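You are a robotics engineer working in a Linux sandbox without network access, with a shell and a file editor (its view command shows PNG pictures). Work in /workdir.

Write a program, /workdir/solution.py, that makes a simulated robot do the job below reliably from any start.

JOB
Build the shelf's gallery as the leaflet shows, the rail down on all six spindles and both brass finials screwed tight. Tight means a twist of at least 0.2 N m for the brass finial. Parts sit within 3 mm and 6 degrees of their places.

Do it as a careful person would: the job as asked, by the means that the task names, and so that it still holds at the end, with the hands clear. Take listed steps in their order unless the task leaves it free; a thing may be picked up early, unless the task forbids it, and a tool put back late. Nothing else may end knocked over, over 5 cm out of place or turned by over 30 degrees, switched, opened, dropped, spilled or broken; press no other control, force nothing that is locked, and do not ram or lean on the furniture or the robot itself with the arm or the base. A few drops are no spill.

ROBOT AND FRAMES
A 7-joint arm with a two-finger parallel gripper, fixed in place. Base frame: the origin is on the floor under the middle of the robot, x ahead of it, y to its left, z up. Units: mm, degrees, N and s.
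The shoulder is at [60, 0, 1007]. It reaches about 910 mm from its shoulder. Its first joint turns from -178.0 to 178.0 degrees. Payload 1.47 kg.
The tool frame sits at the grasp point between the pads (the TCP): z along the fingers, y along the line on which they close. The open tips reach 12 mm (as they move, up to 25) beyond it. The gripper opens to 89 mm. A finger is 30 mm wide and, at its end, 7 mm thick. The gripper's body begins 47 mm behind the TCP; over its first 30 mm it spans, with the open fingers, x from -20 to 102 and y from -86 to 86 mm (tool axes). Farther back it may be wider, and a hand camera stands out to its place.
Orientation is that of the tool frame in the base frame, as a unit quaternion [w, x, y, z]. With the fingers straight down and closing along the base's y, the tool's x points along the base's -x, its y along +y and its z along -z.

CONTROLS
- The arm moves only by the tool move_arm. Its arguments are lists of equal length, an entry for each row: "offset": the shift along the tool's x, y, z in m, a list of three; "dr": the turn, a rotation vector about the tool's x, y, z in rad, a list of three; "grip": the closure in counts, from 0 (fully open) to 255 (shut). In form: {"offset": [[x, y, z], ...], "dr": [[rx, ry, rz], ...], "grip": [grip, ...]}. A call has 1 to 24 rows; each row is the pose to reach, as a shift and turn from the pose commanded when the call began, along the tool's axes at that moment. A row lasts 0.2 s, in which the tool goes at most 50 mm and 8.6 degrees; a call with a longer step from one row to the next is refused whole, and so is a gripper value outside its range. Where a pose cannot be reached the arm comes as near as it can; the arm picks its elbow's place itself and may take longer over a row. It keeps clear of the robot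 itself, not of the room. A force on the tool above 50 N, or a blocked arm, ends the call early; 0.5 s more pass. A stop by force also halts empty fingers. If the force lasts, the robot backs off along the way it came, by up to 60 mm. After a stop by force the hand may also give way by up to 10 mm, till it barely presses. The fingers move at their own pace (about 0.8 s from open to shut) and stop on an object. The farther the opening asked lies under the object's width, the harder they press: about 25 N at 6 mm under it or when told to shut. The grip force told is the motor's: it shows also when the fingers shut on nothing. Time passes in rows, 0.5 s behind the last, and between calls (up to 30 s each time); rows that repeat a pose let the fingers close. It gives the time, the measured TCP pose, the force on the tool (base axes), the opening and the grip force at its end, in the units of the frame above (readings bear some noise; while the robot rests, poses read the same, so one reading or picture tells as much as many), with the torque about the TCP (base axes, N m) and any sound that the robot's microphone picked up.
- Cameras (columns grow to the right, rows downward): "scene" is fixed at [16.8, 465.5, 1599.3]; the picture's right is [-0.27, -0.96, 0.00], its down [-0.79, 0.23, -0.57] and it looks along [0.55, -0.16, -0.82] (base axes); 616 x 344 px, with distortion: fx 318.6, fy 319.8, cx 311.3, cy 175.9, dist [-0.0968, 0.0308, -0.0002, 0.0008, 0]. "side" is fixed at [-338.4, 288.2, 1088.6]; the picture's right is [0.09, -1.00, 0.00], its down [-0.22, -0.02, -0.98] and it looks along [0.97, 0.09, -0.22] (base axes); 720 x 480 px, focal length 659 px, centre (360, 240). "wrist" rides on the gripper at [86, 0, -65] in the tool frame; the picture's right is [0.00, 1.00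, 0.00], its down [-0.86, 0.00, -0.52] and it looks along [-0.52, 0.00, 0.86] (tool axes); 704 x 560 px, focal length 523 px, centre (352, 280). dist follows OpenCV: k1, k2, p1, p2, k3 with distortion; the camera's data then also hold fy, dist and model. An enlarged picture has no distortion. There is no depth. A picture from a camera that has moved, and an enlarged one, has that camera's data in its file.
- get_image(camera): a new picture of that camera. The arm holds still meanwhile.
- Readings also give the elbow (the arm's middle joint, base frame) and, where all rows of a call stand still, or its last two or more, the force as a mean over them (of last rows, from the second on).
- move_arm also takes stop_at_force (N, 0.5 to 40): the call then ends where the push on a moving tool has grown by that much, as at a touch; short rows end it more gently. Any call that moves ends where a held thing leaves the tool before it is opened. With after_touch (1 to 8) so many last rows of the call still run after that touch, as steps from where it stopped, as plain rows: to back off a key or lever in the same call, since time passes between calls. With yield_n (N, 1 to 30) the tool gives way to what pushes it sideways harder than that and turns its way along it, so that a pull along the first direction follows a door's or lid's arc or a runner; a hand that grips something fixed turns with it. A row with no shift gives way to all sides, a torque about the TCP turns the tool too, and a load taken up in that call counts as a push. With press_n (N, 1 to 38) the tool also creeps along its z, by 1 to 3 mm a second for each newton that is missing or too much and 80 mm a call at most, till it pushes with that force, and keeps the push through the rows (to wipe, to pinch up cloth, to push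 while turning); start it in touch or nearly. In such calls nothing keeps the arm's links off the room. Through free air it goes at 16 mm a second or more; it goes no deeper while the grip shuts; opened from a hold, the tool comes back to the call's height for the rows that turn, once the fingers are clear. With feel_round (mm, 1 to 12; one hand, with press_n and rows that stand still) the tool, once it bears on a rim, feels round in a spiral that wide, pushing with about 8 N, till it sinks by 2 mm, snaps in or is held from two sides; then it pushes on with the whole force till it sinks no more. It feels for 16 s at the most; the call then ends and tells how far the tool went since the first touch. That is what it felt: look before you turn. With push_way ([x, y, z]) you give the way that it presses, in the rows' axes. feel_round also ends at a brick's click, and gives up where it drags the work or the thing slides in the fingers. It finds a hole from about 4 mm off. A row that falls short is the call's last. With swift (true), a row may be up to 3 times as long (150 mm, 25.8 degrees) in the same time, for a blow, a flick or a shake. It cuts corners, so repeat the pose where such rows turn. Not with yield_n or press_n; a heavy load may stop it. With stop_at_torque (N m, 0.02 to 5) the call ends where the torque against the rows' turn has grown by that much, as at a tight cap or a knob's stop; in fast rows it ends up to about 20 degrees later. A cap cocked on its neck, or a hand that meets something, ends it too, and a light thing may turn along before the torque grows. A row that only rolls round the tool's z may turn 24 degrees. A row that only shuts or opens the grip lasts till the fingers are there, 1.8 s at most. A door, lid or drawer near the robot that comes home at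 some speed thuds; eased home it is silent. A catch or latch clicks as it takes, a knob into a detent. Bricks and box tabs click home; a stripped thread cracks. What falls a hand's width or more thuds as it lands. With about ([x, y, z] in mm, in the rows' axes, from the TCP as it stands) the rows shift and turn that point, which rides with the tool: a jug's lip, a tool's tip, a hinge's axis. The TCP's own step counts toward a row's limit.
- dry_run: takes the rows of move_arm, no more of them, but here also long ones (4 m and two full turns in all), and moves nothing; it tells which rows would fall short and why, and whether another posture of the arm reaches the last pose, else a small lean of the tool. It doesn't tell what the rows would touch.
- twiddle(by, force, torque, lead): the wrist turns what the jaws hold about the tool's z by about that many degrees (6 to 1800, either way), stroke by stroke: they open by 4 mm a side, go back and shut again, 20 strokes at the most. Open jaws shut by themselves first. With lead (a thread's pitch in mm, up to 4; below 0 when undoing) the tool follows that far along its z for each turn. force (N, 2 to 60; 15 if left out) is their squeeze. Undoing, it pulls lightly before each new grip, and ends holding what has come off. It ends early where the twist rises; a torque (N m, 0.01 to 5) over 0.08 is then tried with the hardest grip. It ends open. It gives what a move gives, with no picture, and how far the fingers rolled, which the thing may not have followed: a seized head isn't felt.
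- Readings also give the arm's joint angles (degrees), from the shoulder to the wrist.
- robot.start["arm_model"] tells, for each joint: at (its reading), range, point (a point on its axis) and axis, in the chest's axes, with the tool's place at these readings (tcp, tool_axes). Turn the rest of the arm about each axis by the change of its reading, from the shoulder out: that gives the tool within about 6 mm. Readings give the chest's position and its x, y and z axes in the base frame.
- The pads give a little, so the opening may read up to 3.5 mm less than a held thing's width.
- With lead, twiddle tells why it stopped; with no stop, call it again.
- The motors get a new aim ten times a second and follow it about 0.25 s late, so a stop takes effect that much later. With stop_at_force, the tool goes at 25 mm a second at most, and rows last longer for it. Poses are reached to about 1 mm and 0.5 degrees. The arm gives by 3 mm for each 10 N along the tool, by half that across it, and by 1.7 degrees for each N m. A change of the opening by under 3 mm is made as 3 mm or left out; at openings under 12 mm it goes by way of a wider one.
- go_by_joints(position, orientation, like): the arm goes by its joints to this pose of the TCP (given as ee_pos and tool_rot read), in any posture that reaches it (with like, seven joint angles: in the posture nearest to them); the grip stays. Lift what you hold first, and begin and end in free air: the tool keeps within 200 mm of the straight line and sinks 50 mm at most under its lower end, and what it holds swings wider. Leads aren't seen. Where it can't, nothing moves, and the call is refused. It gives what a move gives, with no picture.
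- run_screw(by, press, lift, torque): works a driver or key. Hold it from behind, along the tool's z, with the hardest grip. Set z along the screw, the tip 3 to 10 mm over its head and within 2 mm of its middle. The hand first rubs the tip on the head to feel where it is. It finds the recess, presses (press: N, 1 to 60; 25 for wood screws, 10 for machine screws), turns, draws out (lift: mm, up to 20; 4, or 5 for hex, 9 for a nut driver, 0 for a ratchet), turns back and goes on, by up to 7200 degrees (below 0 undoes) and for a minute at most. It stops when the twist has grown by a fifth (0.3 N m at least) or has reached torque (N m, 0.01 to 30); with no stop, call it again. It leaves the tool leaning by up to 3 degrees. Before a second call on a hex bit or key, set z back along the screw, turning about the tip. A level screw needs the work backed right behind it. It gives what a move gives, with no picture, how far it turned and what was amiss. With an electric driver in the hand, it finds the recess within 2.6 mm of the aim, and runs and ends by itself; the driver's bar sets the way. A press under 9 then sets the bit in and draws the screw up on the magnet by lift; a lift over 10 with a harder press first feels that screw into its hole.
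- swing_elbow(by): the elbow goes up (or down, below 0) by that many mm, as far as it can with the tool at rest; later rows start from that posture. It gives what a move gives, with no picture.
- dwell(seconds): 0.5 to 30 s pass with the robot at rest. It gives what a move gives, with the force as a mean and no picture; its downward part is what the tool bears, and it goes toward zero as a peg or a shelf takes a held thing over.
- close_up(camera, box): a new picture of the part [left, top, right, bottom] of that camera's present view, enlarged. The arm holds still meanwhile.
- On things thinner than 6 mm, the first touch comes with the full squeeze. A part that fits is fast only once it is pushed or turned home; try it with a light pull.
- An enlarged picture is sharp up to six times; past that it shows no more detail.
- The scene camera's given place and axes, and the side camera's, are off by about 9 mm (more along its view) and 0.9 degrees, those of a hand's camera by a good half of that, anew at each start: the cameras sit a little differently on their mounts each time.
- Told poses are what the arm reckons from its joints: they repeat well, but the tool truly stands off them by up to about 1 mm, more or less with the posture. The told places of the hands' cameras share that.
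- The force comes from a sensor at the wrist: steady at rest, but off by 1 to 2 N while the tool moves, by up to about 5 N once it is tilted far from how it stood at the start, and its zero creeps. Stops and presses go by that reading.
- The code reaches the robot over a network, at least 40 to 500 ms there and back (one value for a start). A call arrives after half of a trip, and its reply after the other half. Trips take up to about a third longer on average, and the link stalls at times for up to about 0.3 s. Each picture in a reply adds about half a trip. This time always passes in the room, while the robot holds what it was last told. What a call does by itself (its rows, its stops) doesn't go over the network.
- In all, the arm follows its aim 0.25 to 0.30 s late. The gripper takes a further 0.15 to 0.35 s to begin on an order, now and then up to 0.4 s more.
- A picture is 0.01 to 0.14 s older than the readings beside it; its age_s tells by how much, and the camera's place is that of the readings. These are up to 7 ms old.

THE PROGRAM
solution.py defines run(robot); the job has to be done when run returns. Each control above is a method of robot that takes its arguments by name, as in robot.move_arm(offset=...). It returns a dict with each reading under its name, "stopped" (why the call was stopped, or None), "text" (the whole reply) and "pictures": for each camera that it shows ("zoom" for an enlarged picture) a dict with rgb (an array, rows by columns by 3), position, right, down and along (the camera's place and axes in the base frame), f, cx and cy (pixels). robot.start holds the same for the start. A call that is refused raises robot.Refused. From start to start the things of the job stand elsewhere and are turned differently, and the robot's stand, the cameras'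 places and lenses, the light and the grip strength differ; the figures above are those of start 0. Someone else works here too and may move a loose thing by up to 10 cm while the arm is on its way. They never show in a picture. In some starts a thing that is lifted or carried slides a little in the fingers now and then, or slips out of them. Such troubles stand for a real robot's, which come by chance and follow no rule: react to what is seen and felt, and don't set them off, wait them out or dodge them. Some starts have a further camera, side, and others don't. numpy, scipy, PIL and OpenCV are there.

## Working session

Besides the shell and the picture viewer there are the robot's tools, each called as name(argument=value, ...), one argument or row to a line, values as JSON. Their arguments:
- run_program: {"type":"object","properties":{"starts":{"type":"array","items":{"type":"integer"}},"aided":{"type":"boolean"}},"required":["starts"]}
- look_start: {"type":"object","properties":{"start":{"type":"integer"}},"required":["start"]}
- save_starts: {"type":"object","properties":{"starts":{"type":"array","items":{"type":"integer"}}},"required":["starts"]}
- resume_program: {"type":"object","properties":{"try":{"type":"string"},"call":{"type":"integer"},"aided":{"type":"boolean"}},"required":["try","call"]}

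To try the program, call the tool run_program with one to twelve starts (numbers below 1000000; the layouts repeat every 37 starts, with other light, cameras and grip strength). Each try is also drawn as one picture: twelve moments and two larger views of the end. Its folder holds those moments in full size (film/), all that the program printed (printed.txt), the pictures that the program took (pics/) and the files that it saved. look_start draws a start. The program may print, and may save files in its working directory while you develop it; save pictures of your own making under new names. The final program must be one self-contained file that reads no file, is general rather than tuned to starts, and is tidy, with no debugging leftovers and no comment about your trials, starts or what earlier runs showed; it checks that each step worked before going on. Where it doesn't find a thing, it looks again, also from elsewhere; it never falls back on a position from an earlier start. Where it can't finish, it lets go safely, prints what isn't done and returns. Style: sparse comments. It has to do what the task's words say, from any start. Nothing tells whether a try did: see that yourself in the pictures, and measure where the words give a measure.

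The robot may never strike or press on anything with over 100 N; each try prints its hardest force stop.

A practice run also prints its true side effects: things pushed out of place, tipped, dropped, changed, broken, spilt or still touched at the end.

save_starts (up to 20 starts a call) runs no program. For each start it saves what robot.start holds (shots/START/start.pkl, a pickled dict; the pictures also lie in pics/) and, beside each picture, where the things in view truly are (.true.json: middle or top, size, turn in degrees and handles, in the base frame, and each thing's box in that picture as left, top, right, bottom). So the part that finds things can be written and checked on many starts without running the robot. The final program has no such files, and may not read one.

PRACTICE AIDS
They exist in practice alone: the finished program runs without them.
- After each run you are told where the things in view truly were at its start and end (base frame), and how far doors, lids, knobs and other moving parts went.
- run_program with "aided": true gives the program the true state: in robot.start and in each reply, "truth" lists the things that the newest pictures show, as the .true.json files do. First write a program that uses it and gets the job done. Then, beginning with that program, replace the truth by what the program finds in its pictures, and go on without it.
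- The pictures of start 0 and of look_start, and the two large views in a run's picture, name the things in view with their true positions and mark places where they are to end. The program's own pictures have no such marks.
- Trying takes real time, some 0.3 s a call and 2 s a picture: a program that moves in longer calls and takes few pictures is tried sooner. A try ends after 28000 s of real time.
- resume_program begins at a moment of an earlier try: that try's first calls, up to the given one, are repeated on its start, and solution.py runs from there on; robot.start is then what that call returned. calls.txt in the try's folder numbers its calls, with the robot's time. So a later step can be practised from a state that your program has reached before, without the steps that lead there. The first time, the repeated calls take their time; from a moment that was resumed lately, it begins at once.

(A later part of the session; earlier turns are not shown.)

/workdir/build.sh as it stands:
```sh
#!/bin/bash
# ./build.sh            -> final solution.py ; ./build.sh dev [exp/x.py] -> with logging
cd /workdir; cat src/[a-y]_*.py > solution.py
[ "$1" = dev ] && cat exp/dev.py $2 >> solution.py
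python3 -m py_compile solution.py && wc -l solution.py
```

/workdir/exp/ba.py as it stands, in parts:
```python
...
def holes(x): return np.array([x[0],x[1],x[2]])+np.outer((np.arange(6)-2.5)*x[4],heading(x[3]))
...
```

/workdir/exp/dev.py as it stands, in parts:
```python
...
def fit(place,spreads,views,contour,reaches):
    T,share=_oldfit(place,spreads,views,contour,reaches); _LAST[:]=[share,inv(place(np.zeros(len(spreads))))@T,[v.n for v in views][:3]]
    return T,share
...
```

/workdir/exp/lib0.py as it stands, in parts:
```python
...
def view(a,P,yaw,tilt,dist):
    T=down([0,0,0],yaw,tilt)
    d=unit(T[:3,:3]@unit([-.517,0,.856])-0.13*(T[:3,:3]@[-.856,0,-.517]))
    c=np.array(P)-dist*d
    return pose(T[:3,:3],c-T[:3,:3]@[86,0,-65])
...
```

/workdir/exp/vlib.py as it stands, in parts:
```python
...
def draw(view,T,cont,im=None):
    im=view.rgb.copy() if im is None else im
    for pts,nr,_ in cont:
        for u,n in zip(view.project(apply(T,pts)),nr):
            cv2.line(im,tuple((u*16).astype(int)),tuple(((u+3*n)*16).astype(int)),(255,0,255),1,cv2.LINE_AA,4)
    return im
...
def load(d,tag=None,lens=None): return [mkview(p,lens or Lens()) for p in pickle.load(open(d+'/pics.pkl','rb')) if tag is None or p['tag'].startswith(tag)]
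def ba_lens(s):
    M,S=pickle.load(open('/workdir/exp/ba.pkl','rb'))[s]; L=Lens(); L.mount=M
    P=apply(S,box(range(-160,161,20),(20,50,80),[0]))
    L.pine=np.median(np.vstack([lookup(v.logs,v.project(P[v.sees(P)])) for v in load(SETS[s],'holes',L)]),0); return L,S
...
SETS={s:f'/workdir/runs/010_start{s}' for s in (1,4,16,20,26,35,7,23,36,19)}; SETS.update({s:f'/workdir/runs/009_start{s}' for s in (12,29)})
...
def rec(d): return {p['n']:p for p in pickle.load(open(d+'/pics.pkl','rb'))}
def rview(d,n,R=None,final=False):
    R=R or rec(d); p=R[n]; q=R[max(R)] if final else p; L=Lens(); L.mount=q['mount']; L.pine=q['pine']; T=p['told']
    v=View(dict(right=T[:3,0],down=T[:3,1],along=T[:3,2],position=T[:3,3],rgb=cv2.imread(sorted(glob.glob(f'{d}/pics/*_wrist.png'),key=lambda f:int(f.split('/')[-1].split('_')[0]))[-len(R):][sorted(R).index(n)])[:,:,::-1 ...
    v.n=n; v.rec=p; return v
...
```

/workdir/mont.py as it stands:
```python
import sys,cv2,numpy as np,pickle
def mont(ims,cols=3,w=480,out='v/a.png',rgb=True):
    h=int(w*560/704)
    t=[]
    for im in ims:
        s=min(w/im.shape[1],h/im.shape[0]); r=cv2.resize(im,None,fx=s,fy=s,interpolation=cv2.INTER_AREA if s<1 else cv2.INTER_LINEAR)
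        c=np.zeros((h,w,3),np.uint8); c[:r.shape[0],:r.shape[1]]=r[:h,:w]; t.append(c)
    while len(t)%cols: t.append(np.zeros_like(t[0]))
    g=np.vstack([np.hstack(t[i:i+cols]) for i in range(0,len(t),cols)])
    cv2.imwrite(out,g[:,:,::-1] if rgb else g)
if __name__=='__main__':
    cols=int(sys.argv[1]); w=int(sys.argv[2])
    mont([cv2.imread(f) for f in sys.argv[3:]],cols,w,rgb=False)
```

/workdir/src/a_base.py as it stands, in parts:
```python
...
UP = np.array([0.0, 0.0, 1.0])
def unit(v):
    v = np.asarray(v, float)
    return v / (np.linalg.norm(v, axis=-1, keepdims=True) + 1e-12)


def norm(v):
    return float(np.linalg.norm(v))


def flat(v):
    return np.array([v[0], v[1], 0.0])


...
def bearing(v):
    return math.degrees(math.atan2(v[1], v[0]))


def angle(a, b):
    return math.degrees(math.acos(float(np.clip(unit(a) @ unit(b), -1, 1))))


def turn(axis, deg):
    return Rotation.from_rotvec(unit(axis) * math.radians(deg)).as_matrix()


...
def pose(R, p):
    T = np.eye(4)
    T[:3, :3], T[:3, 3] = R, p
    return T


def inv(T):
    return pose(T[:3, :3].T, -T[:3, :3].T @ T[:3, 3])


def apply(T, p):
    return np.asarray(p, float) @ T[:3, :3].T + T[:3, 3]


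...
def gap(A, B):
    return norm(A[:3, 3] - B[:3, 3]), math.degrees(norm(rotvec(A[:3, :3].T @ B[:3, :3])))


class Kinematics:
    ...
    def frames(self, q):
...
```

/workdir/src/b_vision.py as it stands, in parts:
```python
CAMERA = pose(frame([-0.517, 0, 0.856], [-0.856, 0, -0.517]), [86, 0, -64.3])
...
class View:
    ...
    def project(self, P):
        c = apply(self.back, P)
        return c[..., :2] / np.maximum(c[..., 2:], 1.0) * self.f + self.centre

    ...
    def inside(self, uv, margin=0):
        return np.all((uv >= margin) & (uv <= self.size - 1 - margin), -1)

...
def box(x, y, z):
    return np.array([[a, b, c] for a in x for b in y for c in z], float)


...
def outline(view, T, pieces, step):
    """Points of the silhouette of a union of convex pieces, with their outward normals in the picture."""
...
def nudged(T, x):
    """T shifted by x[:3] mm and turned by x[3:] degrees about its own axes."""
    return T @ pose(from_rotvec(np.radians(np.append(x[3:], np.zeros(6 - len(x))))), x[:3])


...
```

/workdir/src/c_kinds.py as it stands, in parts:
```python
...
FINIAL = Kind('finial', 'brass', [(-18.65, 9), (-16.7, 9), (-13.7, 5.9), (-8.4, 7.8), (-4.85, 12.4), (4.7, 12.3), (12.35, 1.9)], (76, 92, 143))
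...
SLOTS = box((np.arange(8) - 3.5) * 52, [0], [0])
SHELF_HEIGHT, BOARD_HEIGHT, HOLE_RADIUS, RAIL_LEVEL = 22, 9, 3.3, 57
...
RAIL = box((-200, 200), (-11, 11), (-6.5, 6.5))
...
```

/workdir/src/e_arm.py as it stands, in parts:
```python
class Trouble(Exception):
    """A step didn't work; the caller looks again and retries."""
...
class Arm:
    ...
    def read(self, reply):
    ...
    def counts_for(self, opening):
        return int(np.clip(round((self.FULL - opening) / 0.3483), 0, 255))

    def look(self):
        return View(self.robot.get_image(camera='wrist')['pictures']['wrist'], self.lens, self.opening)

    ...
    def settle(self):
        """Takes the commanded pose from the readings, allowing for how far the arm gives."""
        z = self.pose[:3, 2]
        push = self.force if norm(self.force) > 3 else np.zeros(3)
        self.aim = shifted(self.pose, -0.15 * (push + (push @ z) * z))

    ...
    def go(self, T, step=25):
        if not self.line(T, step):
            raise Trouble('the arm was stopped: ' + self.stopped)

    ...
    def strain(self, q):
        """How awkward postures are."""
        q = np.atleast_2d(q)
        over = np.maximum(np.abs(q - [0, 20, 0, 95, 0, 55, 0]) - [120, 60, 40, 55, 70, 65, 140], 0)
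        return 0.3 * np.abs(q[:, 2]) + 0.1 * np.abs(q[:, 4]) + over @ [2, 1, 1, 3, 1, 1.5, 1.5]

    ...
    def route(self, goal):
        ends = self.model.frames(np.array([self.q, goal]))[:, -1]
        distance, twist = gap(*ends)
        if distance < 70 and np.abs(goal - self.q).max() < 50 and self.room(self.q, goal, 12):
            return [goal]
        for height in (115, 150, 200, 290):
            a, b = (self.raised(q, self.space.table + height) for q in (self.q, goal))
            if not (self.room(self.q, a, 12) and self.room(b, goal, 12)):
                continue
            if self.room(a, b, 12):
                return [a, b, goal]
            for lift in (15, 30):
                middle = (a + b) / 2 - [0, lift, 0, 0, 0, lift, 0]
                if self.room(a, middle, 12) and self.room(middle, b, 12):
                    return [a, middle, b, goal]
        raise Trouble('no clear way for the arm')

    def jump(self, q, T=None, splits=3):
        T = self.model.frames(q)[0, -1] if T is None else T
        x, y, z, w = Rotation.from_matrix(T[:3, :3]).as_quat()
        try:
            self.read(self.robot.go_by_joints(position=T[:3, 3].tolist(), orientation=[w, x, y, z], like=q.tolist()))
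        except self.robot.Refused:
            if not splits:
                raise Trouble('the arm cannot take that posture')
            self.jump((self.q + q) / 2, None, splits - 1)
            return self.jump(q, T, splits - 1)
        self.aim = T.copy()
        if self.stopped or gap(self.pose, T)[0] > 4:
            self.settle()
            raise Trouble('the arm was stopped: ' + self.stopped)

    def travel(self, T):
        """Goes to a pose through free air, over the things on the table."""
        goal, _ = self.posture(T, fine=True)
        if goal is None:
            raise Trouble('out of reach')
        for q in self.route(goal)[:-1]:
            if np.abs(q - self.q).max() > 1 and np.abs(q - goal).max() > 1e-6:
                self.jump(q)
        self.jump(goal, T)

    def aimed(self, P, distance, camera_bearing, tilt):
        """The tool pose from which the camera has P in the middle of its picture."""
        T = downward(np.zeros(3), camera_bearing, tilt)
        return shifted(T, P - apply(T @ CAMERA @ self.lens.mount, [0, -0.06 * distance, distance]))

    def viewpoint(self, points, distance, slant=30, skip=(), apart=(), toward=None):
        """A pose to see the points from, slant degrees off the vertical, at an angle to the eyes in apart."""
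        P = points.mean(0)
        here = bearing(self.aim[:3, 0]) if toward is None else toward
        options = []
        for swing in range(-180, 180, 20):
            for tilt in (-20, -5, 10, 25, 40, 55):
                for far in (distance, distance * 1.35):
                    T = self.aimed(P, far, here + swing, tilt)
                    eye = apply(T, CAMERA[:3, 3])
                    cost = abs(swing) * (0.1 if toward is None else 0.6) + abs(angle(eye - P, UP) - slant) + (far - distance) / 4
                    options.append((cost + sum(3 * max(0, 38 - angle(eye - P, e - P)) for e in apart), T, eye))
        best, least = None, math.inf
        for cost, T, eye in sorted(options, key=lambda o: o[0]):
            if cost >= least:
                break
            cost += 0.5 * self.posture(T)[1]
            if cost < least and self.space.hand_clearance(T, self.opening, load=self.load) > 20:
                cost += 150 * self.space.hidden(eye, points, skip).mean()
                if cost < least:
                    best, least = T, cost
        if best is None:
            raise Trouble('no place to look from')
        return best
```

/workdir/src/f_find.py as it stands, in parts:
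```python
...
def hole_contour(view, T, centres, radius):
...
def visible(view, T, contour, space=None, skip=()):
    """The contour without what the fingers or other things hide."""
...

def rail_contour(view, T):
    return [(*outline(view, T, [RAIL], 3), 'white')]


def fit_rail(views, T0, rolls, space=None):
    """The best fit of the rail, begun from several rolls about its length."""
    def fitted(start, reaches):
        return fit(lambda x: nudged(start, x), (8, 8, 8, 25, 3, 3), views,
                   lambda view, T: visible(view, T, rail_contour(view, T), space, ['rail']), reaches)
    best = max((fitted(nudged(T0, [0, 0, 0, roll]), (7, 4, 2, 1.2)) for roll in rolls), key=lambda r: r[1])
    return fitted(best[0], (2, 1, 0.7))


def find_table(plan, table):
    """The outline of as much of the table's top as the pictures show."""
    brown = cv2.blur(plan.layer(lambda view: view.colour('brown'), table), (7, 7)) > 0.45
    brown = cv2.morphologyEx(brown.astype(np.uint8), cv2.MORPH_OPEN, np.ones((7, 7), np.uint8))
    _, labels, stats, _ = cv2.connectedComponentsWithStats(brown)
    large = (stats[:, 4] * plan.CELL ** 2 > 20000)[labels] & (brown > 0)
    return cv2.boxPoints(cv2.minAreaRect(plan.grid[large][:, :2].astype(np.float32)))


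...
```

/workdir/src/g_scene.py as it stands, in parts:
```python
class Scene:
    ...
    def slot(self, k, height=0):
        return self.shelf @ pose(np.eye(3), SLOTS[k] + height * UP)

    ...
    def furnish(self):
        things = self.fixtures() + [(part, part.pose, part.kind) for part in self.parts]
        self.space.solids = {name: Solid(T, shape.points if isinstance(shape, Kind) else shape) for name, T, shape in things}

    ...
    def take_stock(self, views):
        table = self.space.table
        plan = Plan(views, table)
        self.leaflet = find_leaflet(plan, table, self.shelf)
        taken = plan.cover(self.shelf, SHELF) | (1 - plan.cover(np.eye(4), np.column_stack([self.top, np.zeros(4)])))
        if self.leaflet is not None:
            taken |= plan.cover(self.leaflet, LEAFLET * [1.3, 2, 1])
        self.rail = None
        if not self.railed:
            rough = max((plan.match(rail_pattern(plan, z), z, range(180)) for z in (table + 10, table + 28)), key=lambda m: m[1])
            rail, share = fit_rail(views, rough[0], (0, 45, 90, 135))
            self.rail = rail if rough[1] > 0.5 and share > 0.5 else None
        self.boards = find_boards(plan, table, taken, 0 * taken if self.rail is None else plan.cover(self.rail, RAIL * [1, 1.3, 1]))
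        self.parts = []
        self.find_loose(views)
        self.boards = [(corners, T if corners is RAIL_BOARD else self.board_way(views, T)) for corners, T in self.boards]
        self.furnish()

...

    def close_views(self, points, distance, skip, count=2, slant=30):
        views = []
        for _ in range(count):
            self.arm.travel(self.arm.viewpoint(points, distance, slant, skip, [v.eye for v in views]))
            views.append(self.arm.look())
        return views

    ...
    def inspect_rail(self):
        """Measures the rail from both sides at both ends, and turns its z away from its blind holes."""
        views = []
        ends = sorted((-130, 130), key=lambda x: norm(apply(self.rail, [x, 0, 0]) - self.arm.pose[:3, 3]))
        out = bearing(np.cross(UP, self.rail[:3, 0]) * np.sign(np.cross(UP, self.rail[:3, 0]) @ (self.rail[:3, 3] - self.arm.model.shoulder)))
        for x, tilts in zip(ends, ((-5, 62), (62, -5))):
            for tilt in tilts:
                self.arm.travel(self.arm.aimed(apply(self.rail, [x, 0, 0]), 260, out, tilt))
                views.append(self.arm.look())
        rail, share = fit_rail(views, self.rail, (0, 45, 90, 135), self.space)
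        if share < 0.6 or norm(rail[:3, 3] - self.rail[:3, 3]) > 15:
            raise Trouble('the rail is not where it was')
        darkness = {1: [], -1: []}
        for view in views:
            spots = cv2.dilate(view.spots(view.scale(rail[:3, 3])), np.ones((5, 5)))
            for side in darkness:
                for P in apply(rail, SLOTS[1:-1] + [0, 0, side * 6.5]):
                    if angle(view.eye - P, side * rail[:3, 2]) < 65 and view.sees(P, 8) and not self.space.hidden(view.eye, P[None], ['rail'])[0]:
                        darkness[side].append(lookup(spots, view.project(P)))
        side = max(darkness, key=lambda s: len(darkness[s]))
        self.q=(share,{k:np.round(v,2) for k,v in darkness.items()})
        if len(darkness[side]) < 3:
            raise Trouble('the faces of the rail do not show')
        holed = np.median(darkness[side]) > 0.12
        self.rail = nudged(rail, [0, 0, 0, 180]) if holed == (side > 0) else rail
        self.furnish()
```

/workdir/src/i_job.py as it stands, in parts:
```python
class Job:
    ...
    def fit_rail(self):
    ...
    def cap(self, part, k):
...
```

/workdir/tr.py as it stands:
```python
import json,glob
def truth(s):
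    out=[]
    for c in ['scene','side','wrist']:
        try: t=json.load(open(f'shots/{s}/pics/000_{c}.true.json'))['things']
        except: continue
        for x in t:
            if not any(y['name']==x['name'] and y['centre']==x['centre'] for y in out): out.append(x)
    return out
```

View /workdir/v/a.png

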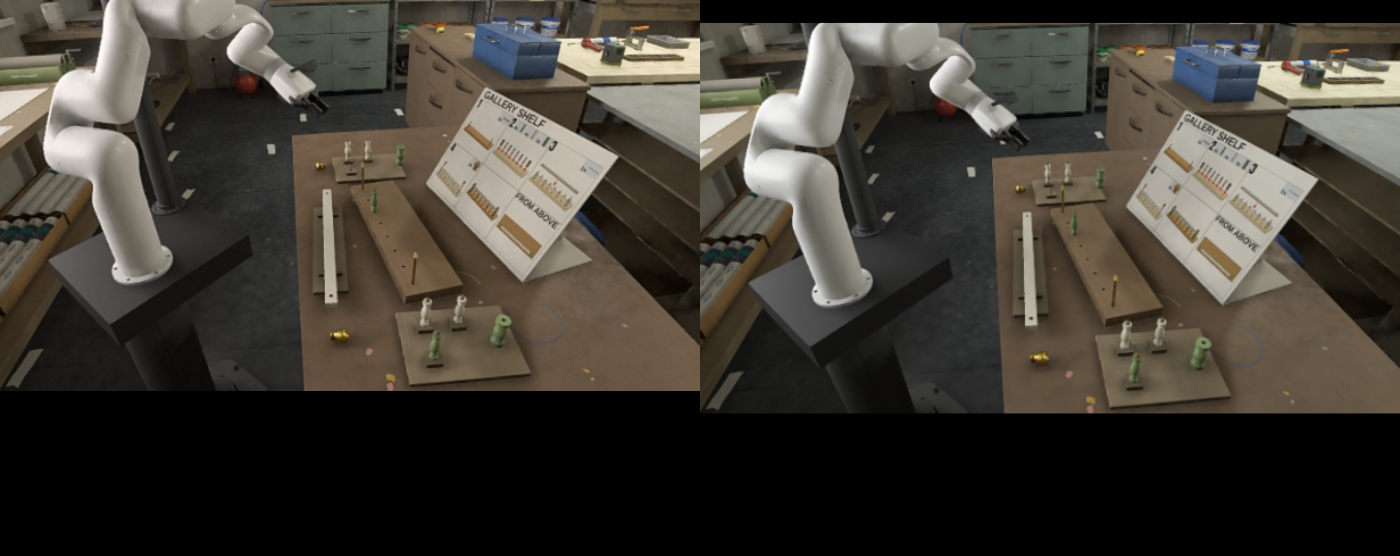

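```bash
cd /workdir && python3 - <<'E'
p='/workdir/src/e_arm.py'; s=open(p).read()
s=s.replace("over = np.maximum(np.abs(q - [0, 20, 0, 95, 0, 55, 0]) - [120, 60, 40, 55, 70, 65, 140], 0)","over = np.maximum(np.abs(q - [0, 20, 0, 95, 0, 55, 0]) - [95, 60, 40, 55, 70, 65, 125], 0)")
s=s.replace("over @ [2, 1, 1, 3, 1, 1.5, 1.5]","over @ [4, 1, 1, 3, 1, 1.5, 1.5]")
old=s[s.index("    def jump(self"):s.index("    def travel(")]
new='''    def jump(self, q, T=None, split=True):
        """Goes straight in joint angles to a posture; by rows along that way if the robot declines."""
        T = self.model.frames(q)[0, -1] if T is None else T
        x, y, z, w = Rotation.from_matrix(T[:3, :3]).as_quat()
        try:
            self.read(self.robot.go_by_joints(position=T[:3, 3].tolist(), orientation=[w, x, y, z], like=q.tolist()))
        except self.robot.Refused:
            if split:
                self.jump((self.q + q) / 2, None, False)
                return self.jump(q, T, False)
            way = self.model.frames(np.linspace(self.q, q, int(np.abs(q - self.q).max() / 20) + 2))[1:-1, -1]
            for P in list(way) + [T]:
                self.go(P)
            return
        self.aim = T.copy()
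        if self.stopped or gap(self.pose, T)[0] > 4:
            self.settle()
            raise Trouble('the arm was stopped: ' + self.stopped)

'''
s=s.replace(old,new)
s=s.replace("for height in (115, 150, 200, 290):","for height in (115, 150, 200, 290) if self.load is None else (80, 100, 120, 150, 200, 290):")
old=s[s.index("    def viewpoint("):s.index("        best, least = None, math.inf\n        for cost, T, eye")]
new='''    def viewpoint(self, points, distance, skip=(), apart=(), side=None):
        """A pose to see the points from: at an angle to the eyes in apart, or as near to a given side as may be."""
        P = points.mean(0)
        options = []
        for swing in range(-180, 180, 20):
            for tilt in (-20, -5, 10, 25, 40, 55, 65):
                for far in (distance, distance * 1.35):
                    T = self.aimed(P, far, bearing(self.aim[:3, 0]) + swing, tilt)
                    eye = apply(T, CAMERA[:3, 3])
                    cost = abs(angle(eye - P, UP) - 30) if side is None else 2 * angle(eye - P, side)
                    cost += 0.1 * abs(swing) + (far - distance) / 4 + sum(3 * max(0, 38 - angle(eye - P, e - P)) for e in apart)
                    options.append((cost, T, eye))
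'''
s=s.replace(old,new)
open(p,'w').write(s)
p='/workdir/src/g_scene.py'; s=open(p).read()
s=s.replace("def close_views(self, points, distance, skip, count=2, slant=30):","def close_views(self, points, distance, skip, count=2):")
s=s.replace("self.arm.viewpoint(points, distance, slant, skip, [v.eye for v in views])","self.arm.viewpoint(points, distance, skip, [v.eye for v in views])")
old=s[s.index("        out = bearing(np.cross(UP, self.rail"):s.index("        rail, share = fit_rail(views, self.rail")]
new='''        for x, sides in zip(ends, ((1, -1), (-1, 1))):
            for side in sides:
                points = apply(self.rail, box(x + np.linspace(-60, 60, 7), [0], [0]))
                self.arm.travel(self.arm.viewpoint(points, 260, ['rail'], side=UP + 0.7 * side * np.cross(UP, self.rail[:3, 0])))
                views.append(self.arm.look())
'''
s=s.replace(old,new)
open(p,'w').write(s)
E
cat > exp/x.py <<'E'
def main(job):
    scene=job.scene; scene.seated=set(range(8)); scene.parts=[p for p in scene.parts if p.kind is FINIAL]; job.kind=job.hold=job.arm.load=None; job.arm.counts=job.arm.counts_for(job.arm.opening); scene.furnish()
    job.fit_rail()
    for k in (0, 7):
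        job.cap(min((p for p in scene.parts if p.kind is FINIAL), key=lambda p: norm(p.centre - scene.slot(k)[:3, 3])), k)
E
tail -3 runs/013_start9/calls.txt; python3 resume.py 013_start9 196 exp/x.py 201
```

```text
201 369.3 s move_arm
202 370.6 s go_by_joints
203 370.8 s get_image
1805 solution.py
```

resume_program(
  try="013_start9",
  call=201,
  aided=true,
)

```text
start 9: the program ran to its end; ended at 384 s after 8 calls; force stops 0; side effects: none; picture: runs/016_start9/film.png
truly, at the start (base frame, mm): pine shelf board middle [456.0, 241.0, 791.0], turned -43.0 degrees; white gallery spindle middle [171.0, 519.0, 787.0], turned -68.0 degrees; green gallery spindle middle [197.0, 455.0, 787.0], turned -68.0 degrees; white gallery spindle middle [227.0, 542.0, 787.0], turned -68.0 degrees; gallery post middle [174.0, 341.0, 768.0], turned 123.0 degrees; white gallery spindle middle [613.0, -17.0, 787.0], turned -37.0 degrees; green gallery spindle middle [669.0, -60.0, 787.0], turned -37.0 degrees; white gallery spindle middle [649.0, 31.0, 787.0], turned -37.0 degrees; gallery post middle [747.0, 68.0, 777.0], turned 114.0 degrees; gallery rail middle [340.0, 144.0, 763.0], turned -44.0 degrees; brass finial middle [110.0, 492.0, 752.0], turned -180.0 degrees; brass finial middle [541.0, -38.0, 752.0], turned 44.0 degrees; baluster board middle [674.0, 5.0, 749.0], turned -37.0 degrees; rail board middle [340.0, 144.0, 748.0], turned -44.0 degrees
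truly, at the end (base frame, mm): pine shelf board middle [454.0, 242.0, 791.0], turned -43.0 degrees; white gallery spindle middle [410.0, 234.0, 790.0], turned -93.0 degrees; green gallery spindle middle [372.0, 269.0, 790.0], turned -109.0 degrees; white gallery spindle middle [334.0, 304.0, 790.0], turned -154.0 degrees; gallery post middle [295.0, 340.0, 790.0], turned 111.0 degrees; white gallery spindle middle [448.0, 199.0, 790.0], turned -5.0 degrees; green gallery spindle middle [487.0, 163.0, 790.0], turned -20.0 degrees; white gallery spindle middle [525.0, 128.0, 790.0], turned -22.0 degrees; gallery post middle [563.0, 93.0, 790.0], turned 115.0 degrees; gallery rail middle [340.0, 144.0, 763.0], turned -44.0 degrees; brass finial middle [110.0, 492.0, 752.0], turned -180.0 degrees; brass finial middle [541.0, -38.0, 752.0], turned 44.0 degrees; rail board middle [340.0, 144.0, 748.0], turned -44.0 degrees; baluster board middle [674.0, 6.0, 749.0], turned -37.0 degrees
<run_path>.Trouble: no way to take the rail
```

```bash
cd /workdir && W=420 ./lg 016_start9
```

```text
> fit_rail
> inspect_rail
< inspect_rail None T[338.  142.7 765.2] z[-0.66 -0.69  0.28]share 0.94 d [-0.9  0.  -0. ] r [ 0.01  0.   -0.  ] [203, 205, 207] 9s
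< rail_grasp (inf None)  
! fit_rail no way to take the rail
Traceback (most recent call last):
try: _JOB[0]=Job(_Robot(robot)); main(_JOB[0])
job.fit_rail()
try: r=f(*a,**k)
raise Trouble('no way to take the rail')
<run_path>.Trouble: no way to take the rail

END calls 209 pics 4 real 9 cpu 1
```

```bash
cd /workdir && python3 - <<'E'
p='/workdir/src/f_find.py'; s=open(p).read()
old=s[s.index("def rail_contour("):s.index("def fit_rail(")]
new='''def rail_contour(view, T):
    """The rail's outline, the edge between the two long faces that show, and its end holes."""
    eye, half = apply(inv(T), view.eye), RAIL.max(0)
    corner = np.sign(eye) * half
    contour = [(*outline(view, T, [RAIL], 3), 'white')]
    if np.all(np.abs(eye[1:]) - half[1:] > 0.12 * norm(eye[1:])):
        points = box(np.arange(-195, 196, 4), [corner[1]], [corner[2]])
        along = view.project(apply(T, points + [1, 0, 0])) - view.project(apply(T, points))
        seen = view.inside(view.project(apply(T, points)), 4)
        contour.append((points[seen], unit(along[seen])[:, ::-1] * [1, -1], None))
    ends = [P for P in SLOTS[::7] + [0, 0, corner[2]] if angle(eye - P, corner * UP) < 60]
    return contour + [hole_contour(view, T, ends, HOLE_RADIUS + 0.3)]


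'''
s=s.replace(old,new); open(p,'w').write(s)
E
cat > /tmp/t.py <<'E'
exec(open('exp/vlib.py').read())
d='runs/016_start9'; R=rec(d); V=[rview(d,n,R) for n in R]; T0=V[0].rec['rail']; ims=[]
def each(V,T0):
    o=[]
    for roll in (0,30,60,90,120,150):
        T,sh=fit_rail(V,T0,(roll,)); o.append('%.0f:%.2f'%(angle(T[:3,2]*np.sign(T[2,2]),UP),sh))
    return ' '.join(o)
print(each(V,T0)); T,sh=fit_rail(V,T0,(0,45,90,135))
print([round(angle(flat(v.eye-T[:3,3])-T[:3,0]*((v.eye-T[:3,3])@T[:3,0])+UP*(v.eye[2]-T[2,3]),UP)) for v in V])
mont([draw(v,T,visible(v,T,rail_contour(v,T))) for v in V],2,600)
for s,d in SETS.items():
    L,S=ba_lens(s); r=[x for x in truth(s) if x['name']=='gallery rail'][0]; T0=pose(turn(UP,r['yaw']),r['centre'])
    print(s,r['tilt'],each(load(d,'survey',L),T0))
E
python3 /tmp/t.py
```

```text
42:0.52 0:0.93 0:0.93 33:0.45 68:0.58 74:0.69
[32, 32, 31, 31]
1 0 4:0.86 4:0.86 50:0.60 68:0.49 68:0.49 7:0.84
4 26 28:0.97 28:0.97 28:0.97 63:0.42 34:0.68 28:0.97
16 0 2:0.92 1:0.92 59:0.66 59:0.66 2:0.92 2:0.92
20 3 3:0.80 3:0.80 44:0.49 63:0.54 63:0.54 3:0.80
26 4 4:0.93 14:0.46 62:0.65 62:0.65 47:0.64 4:0.93
35 0 1:0.94 1:0.94 49:0.59 82:0.54 59:0.65 1:0.94
7 0 1:0.87 1:0.87 64:0.67 64:0.67 46:0.70 1:0.87
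23 30 21:0.68 30:0.98 30:0.98 51:0.60 77:0.61 32:0.65
36 180 0:0.95 0:0.95 59:0.68 59:0.68 22:0.57 0:0.95
19 0 4:0.82 4:0.82 53:0.58 67:0.53 67:0.54 4:0.82
12 90 25:0.65 28:0.68 36:0.62 90:0.97 65:0.56 27:0.65
29 180 2:0.89 2:0.89 2:0.89 63:0.67 63:0.67 2:0.89
```

View /workdir/v/a.png

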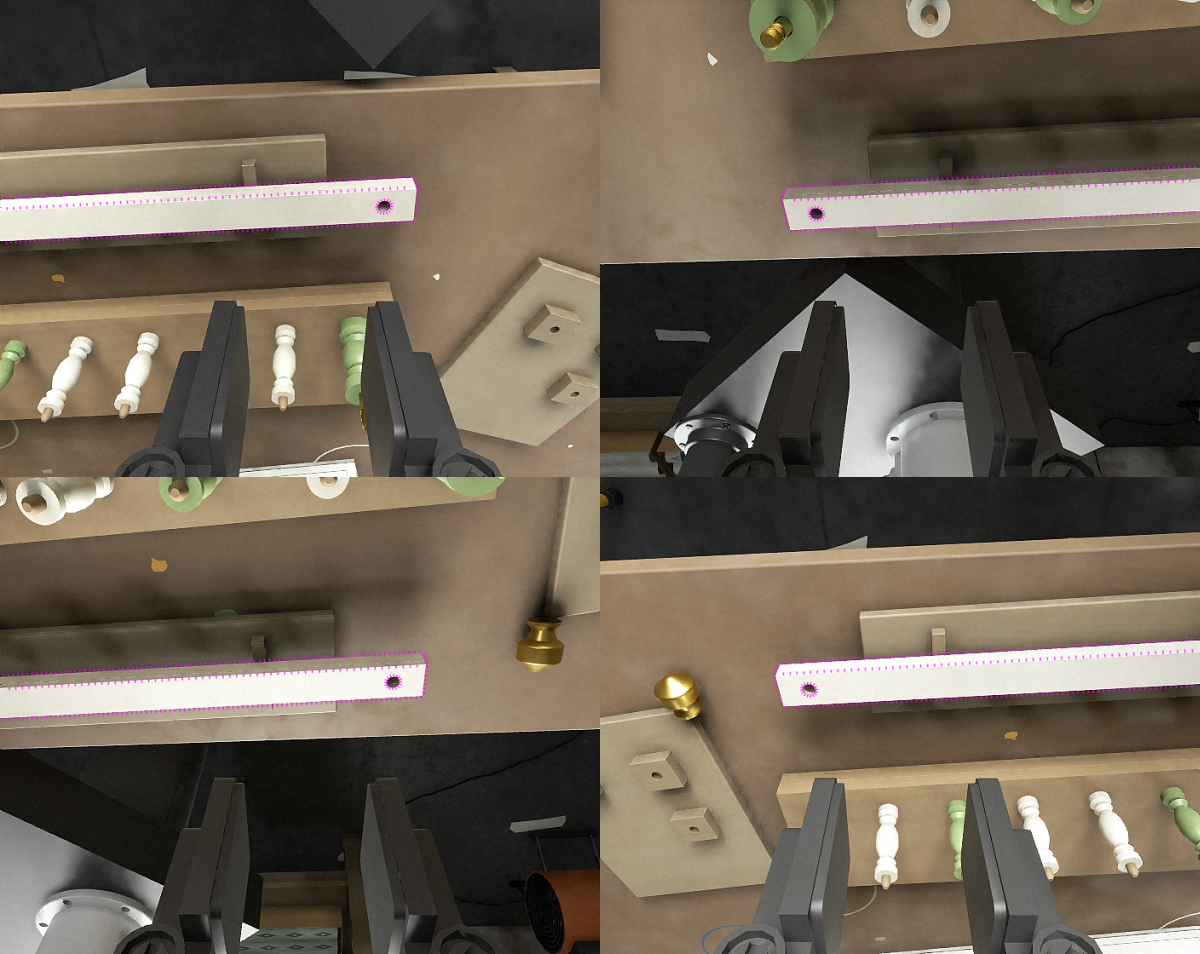

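```bash
cd /workdir && python3 - <<'E'
p='/workdir/src/f_find.py'; s=open(p).read()
old=s[s.index("def fit_rail("):s.index("def find_table(")]
new='''def fit_rail(views, T0, space=None):
    """The best fit of the rail, begun from several rolls about its length."""
    def fitted(start, reaches, edges):
        return fit(lambda x: nudged(start, x), (8, 8, 8, 25, 3, 3), views,
                   lambda view, T: visible(view, T, rail_contour(view, T)[:edges], space, ['rail']), reaches)
    rough = [fitted(nudged(T0, [0, 0, 0, roll]), (7, 4, 2), 1)[0] for roll in range(0, 180, 30)]
    return max((fitted(T, (3, 2, 1, 0.7), 3) for T in rough + [T0]), key=lambda r: r[1])


'''
s=s.replace(old,new); open(p,'w').write(s)
p='/workdir/src/g_scene.py'; s=open(p).read()
s=s.replace(", (0, 45, 90, 135)","")
open(p,'w').write(s)
E
cat > /tmp/t.py <<'E'
exec(open('exp/vlib.py').read())
d='runs/016_start9'; R=rec(d); V=[rview(d,n,R) for n in R]; T0=V[0].rec['rail']; ims=[]
def each(V,T0):
    o=[]
    for x in ([0,0,0,0],[3,3,5,15],[-3,-3,-5,80]):
        T,sh=fit_rail(V,nudged(T0,x)); o.append('%.0f:%.2f'%(angle(T[:3,2]*np.sign(T[2,2]),UP),sh))
    return ' '.join(o)
print(each(V,T0))
for s,d in SETS.items():
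    L,S=ba_lens(s); r=[x for x in truth(s) if x['name']=='gallery rail'][0]; T0=pose(turn(UP,r['yaw']),r['centre'])
    print(s,r['tilt'],each(load(d,'survey',L),T0))
E
python3 /tmp/t.py;  python3 resume.py 013_start9 196 exp/x.py 201
```

```text
74:0.69 49:0.58 74:0.69
1 0 4:0.86 4:0.86 7:0.84
4 26 28:0.97 28:0.97 28:0.97
16 0 2:0.92 1:0.92 2:0.92
20 3 3:0.80 3:0.80 3:0.80
26 4 4:0.93 4:0.93 4:0.93
35 0 1:0.94 1:0.94 1:0.94
7 0 1:0.87 1:0.87 1:0.87
23 30 30:0.98 30:0.98 30:0.98
36 180 0:0.95 0:0.95 0:0.95
19 0 4:0.82 4:0.83 4:0.82
12 90 90:0.97 90:0.97 90:0.97
29 180 2:0.89 2:0.89 2:0.89
1815 solution.py
```

resume_program(
  try="013_start9",
  call=201,
  aided=true,
)

```text
start 9: the program ran to its end; ended at 386 s after 8 calls; force stops 0; side effects: none; picture: runs/017_start9/film.png
truly, at the start (base frame, mm): pine shelf board middle [456.0, 241.0, 791.0], turned -43.0 degrees; white gallery spindle middle [171.0, 519.0, 787.0], turned -68.0 degrees; green gallery spindle middle [197.0, 455.0, 787.0], turned -68.0 degrees; white gallery spindle middle [227.0, 542.0, 787.0], turned -68.0 degrees; gallery post middle [174.0, 341.0, 768.0], turned 123.0 degrees; white gallery spindle middle [613.0, -17.0, 787.0], turned -37.0 degrees; green gallery spindle middle [669.0, -60.0, 787.0], turned -37.0 degrees; white gallery spindle middle [649.0, 31.0, 787.0], turned -37.0 degrees; gallery post middle [747.0, 68.0, 777.0], turned 114.0 degrees; gallery rail middle [340.0, 144.0, 763.0], turned -44.0 degrees; brass finial middle [110.0, 492.0, 752.0], turned -180.0 degrees; brass finial middle [541.0, -38.0, 752.0], turned 44.0 degrees; baluster board middle [674.0, 5.0, 749.0], turned -37.0 degrees; rail board middle [340.0, 144.0, 748.0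], turned -44.0 degrees
truly, at the end (base frame, mm): pine shelf board middle [454.0, 242.0, 791.0], turned -43.0 degrees; white gallery spindle middle [410.0, 234.0, 790.0], turned -93.0 degrees; green gallery spindle middle [372.0, 269.0, 790.0], turned -109.0 degrees; white gallery spindle middle [334.0, 304.0, 790.0], turned -154.0 degrees; gallery post middle [295.0, 340.0, 790.0], turned 111.0 degrees; white gallery spindle middle [448.0, 199.0, 790.0], turned -5.0 degrees; green gallery spindle middle [487.0, 163.0, 790.0], turned -20.0 degrees; white gallery spindle middle [525.0, 128.0, 790.0], turned -22.0 degrees; gallery post middle [563.0, 93.0, 790.0], turned 115.0 degrees; gallery rail middle [340.0, 144.0, 763.0], turned -44.0 degrees; brass finial middle [110.0, 492.0, 752.0], turned -180.0 degrees; brass finial middle [541.0, -38.0, 752.0], turned 44.0 degrees; rail board middle [340.0, 144.0, 748.0], turned -44.0 degrees; baluster board middle [674.0, 6.0, 749.0], turned -37.0 degrees
<run_path>.Trouble: no way to take the rail
```

```bash
cd /workdir && W=520 ./lg 017_start9
```

```text
> fit_rail
> inspect_rail
< inspect_rail None T[338.4 142.3 765.2] z[-0.66 -0.69  0.28]share 0.51 d [0.5  1.39 0.37] r [2.73 0.19 0.44] [203, 205, 207] 9s
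< rail_grasp (inf None)  
! fit_rail no way to take the rail
Traceback (most recent call last):
try: _JOB[0]=Job(_Robot(robot)); main(_JOB[0])
job.fit_rail()
try: r=f(*a,**k)
raise Trouble('no way to take the rail')
<run_path>.Trouble: no way to take the rail

END calls 209 pics 4 real 10 cpu 2
```

```bash
cd /workdir && ls && wc -l src/*.py
```

```text
__pycache__
build.sh
exp
lg
mont.py
pics
resume.py
runs
shots
solution.py
src
start0
tr.py
v
  159 src/a_base.py
  281 src/b_vision.py
   59 src/c_kinds.py
  100 src/d_space.py
  226 src/e_arm.py
  298 src/f_find.py
  222 src/g_scene.py
  156 src/h_plan.py
  227 src/i_job.py
 1728 total
```

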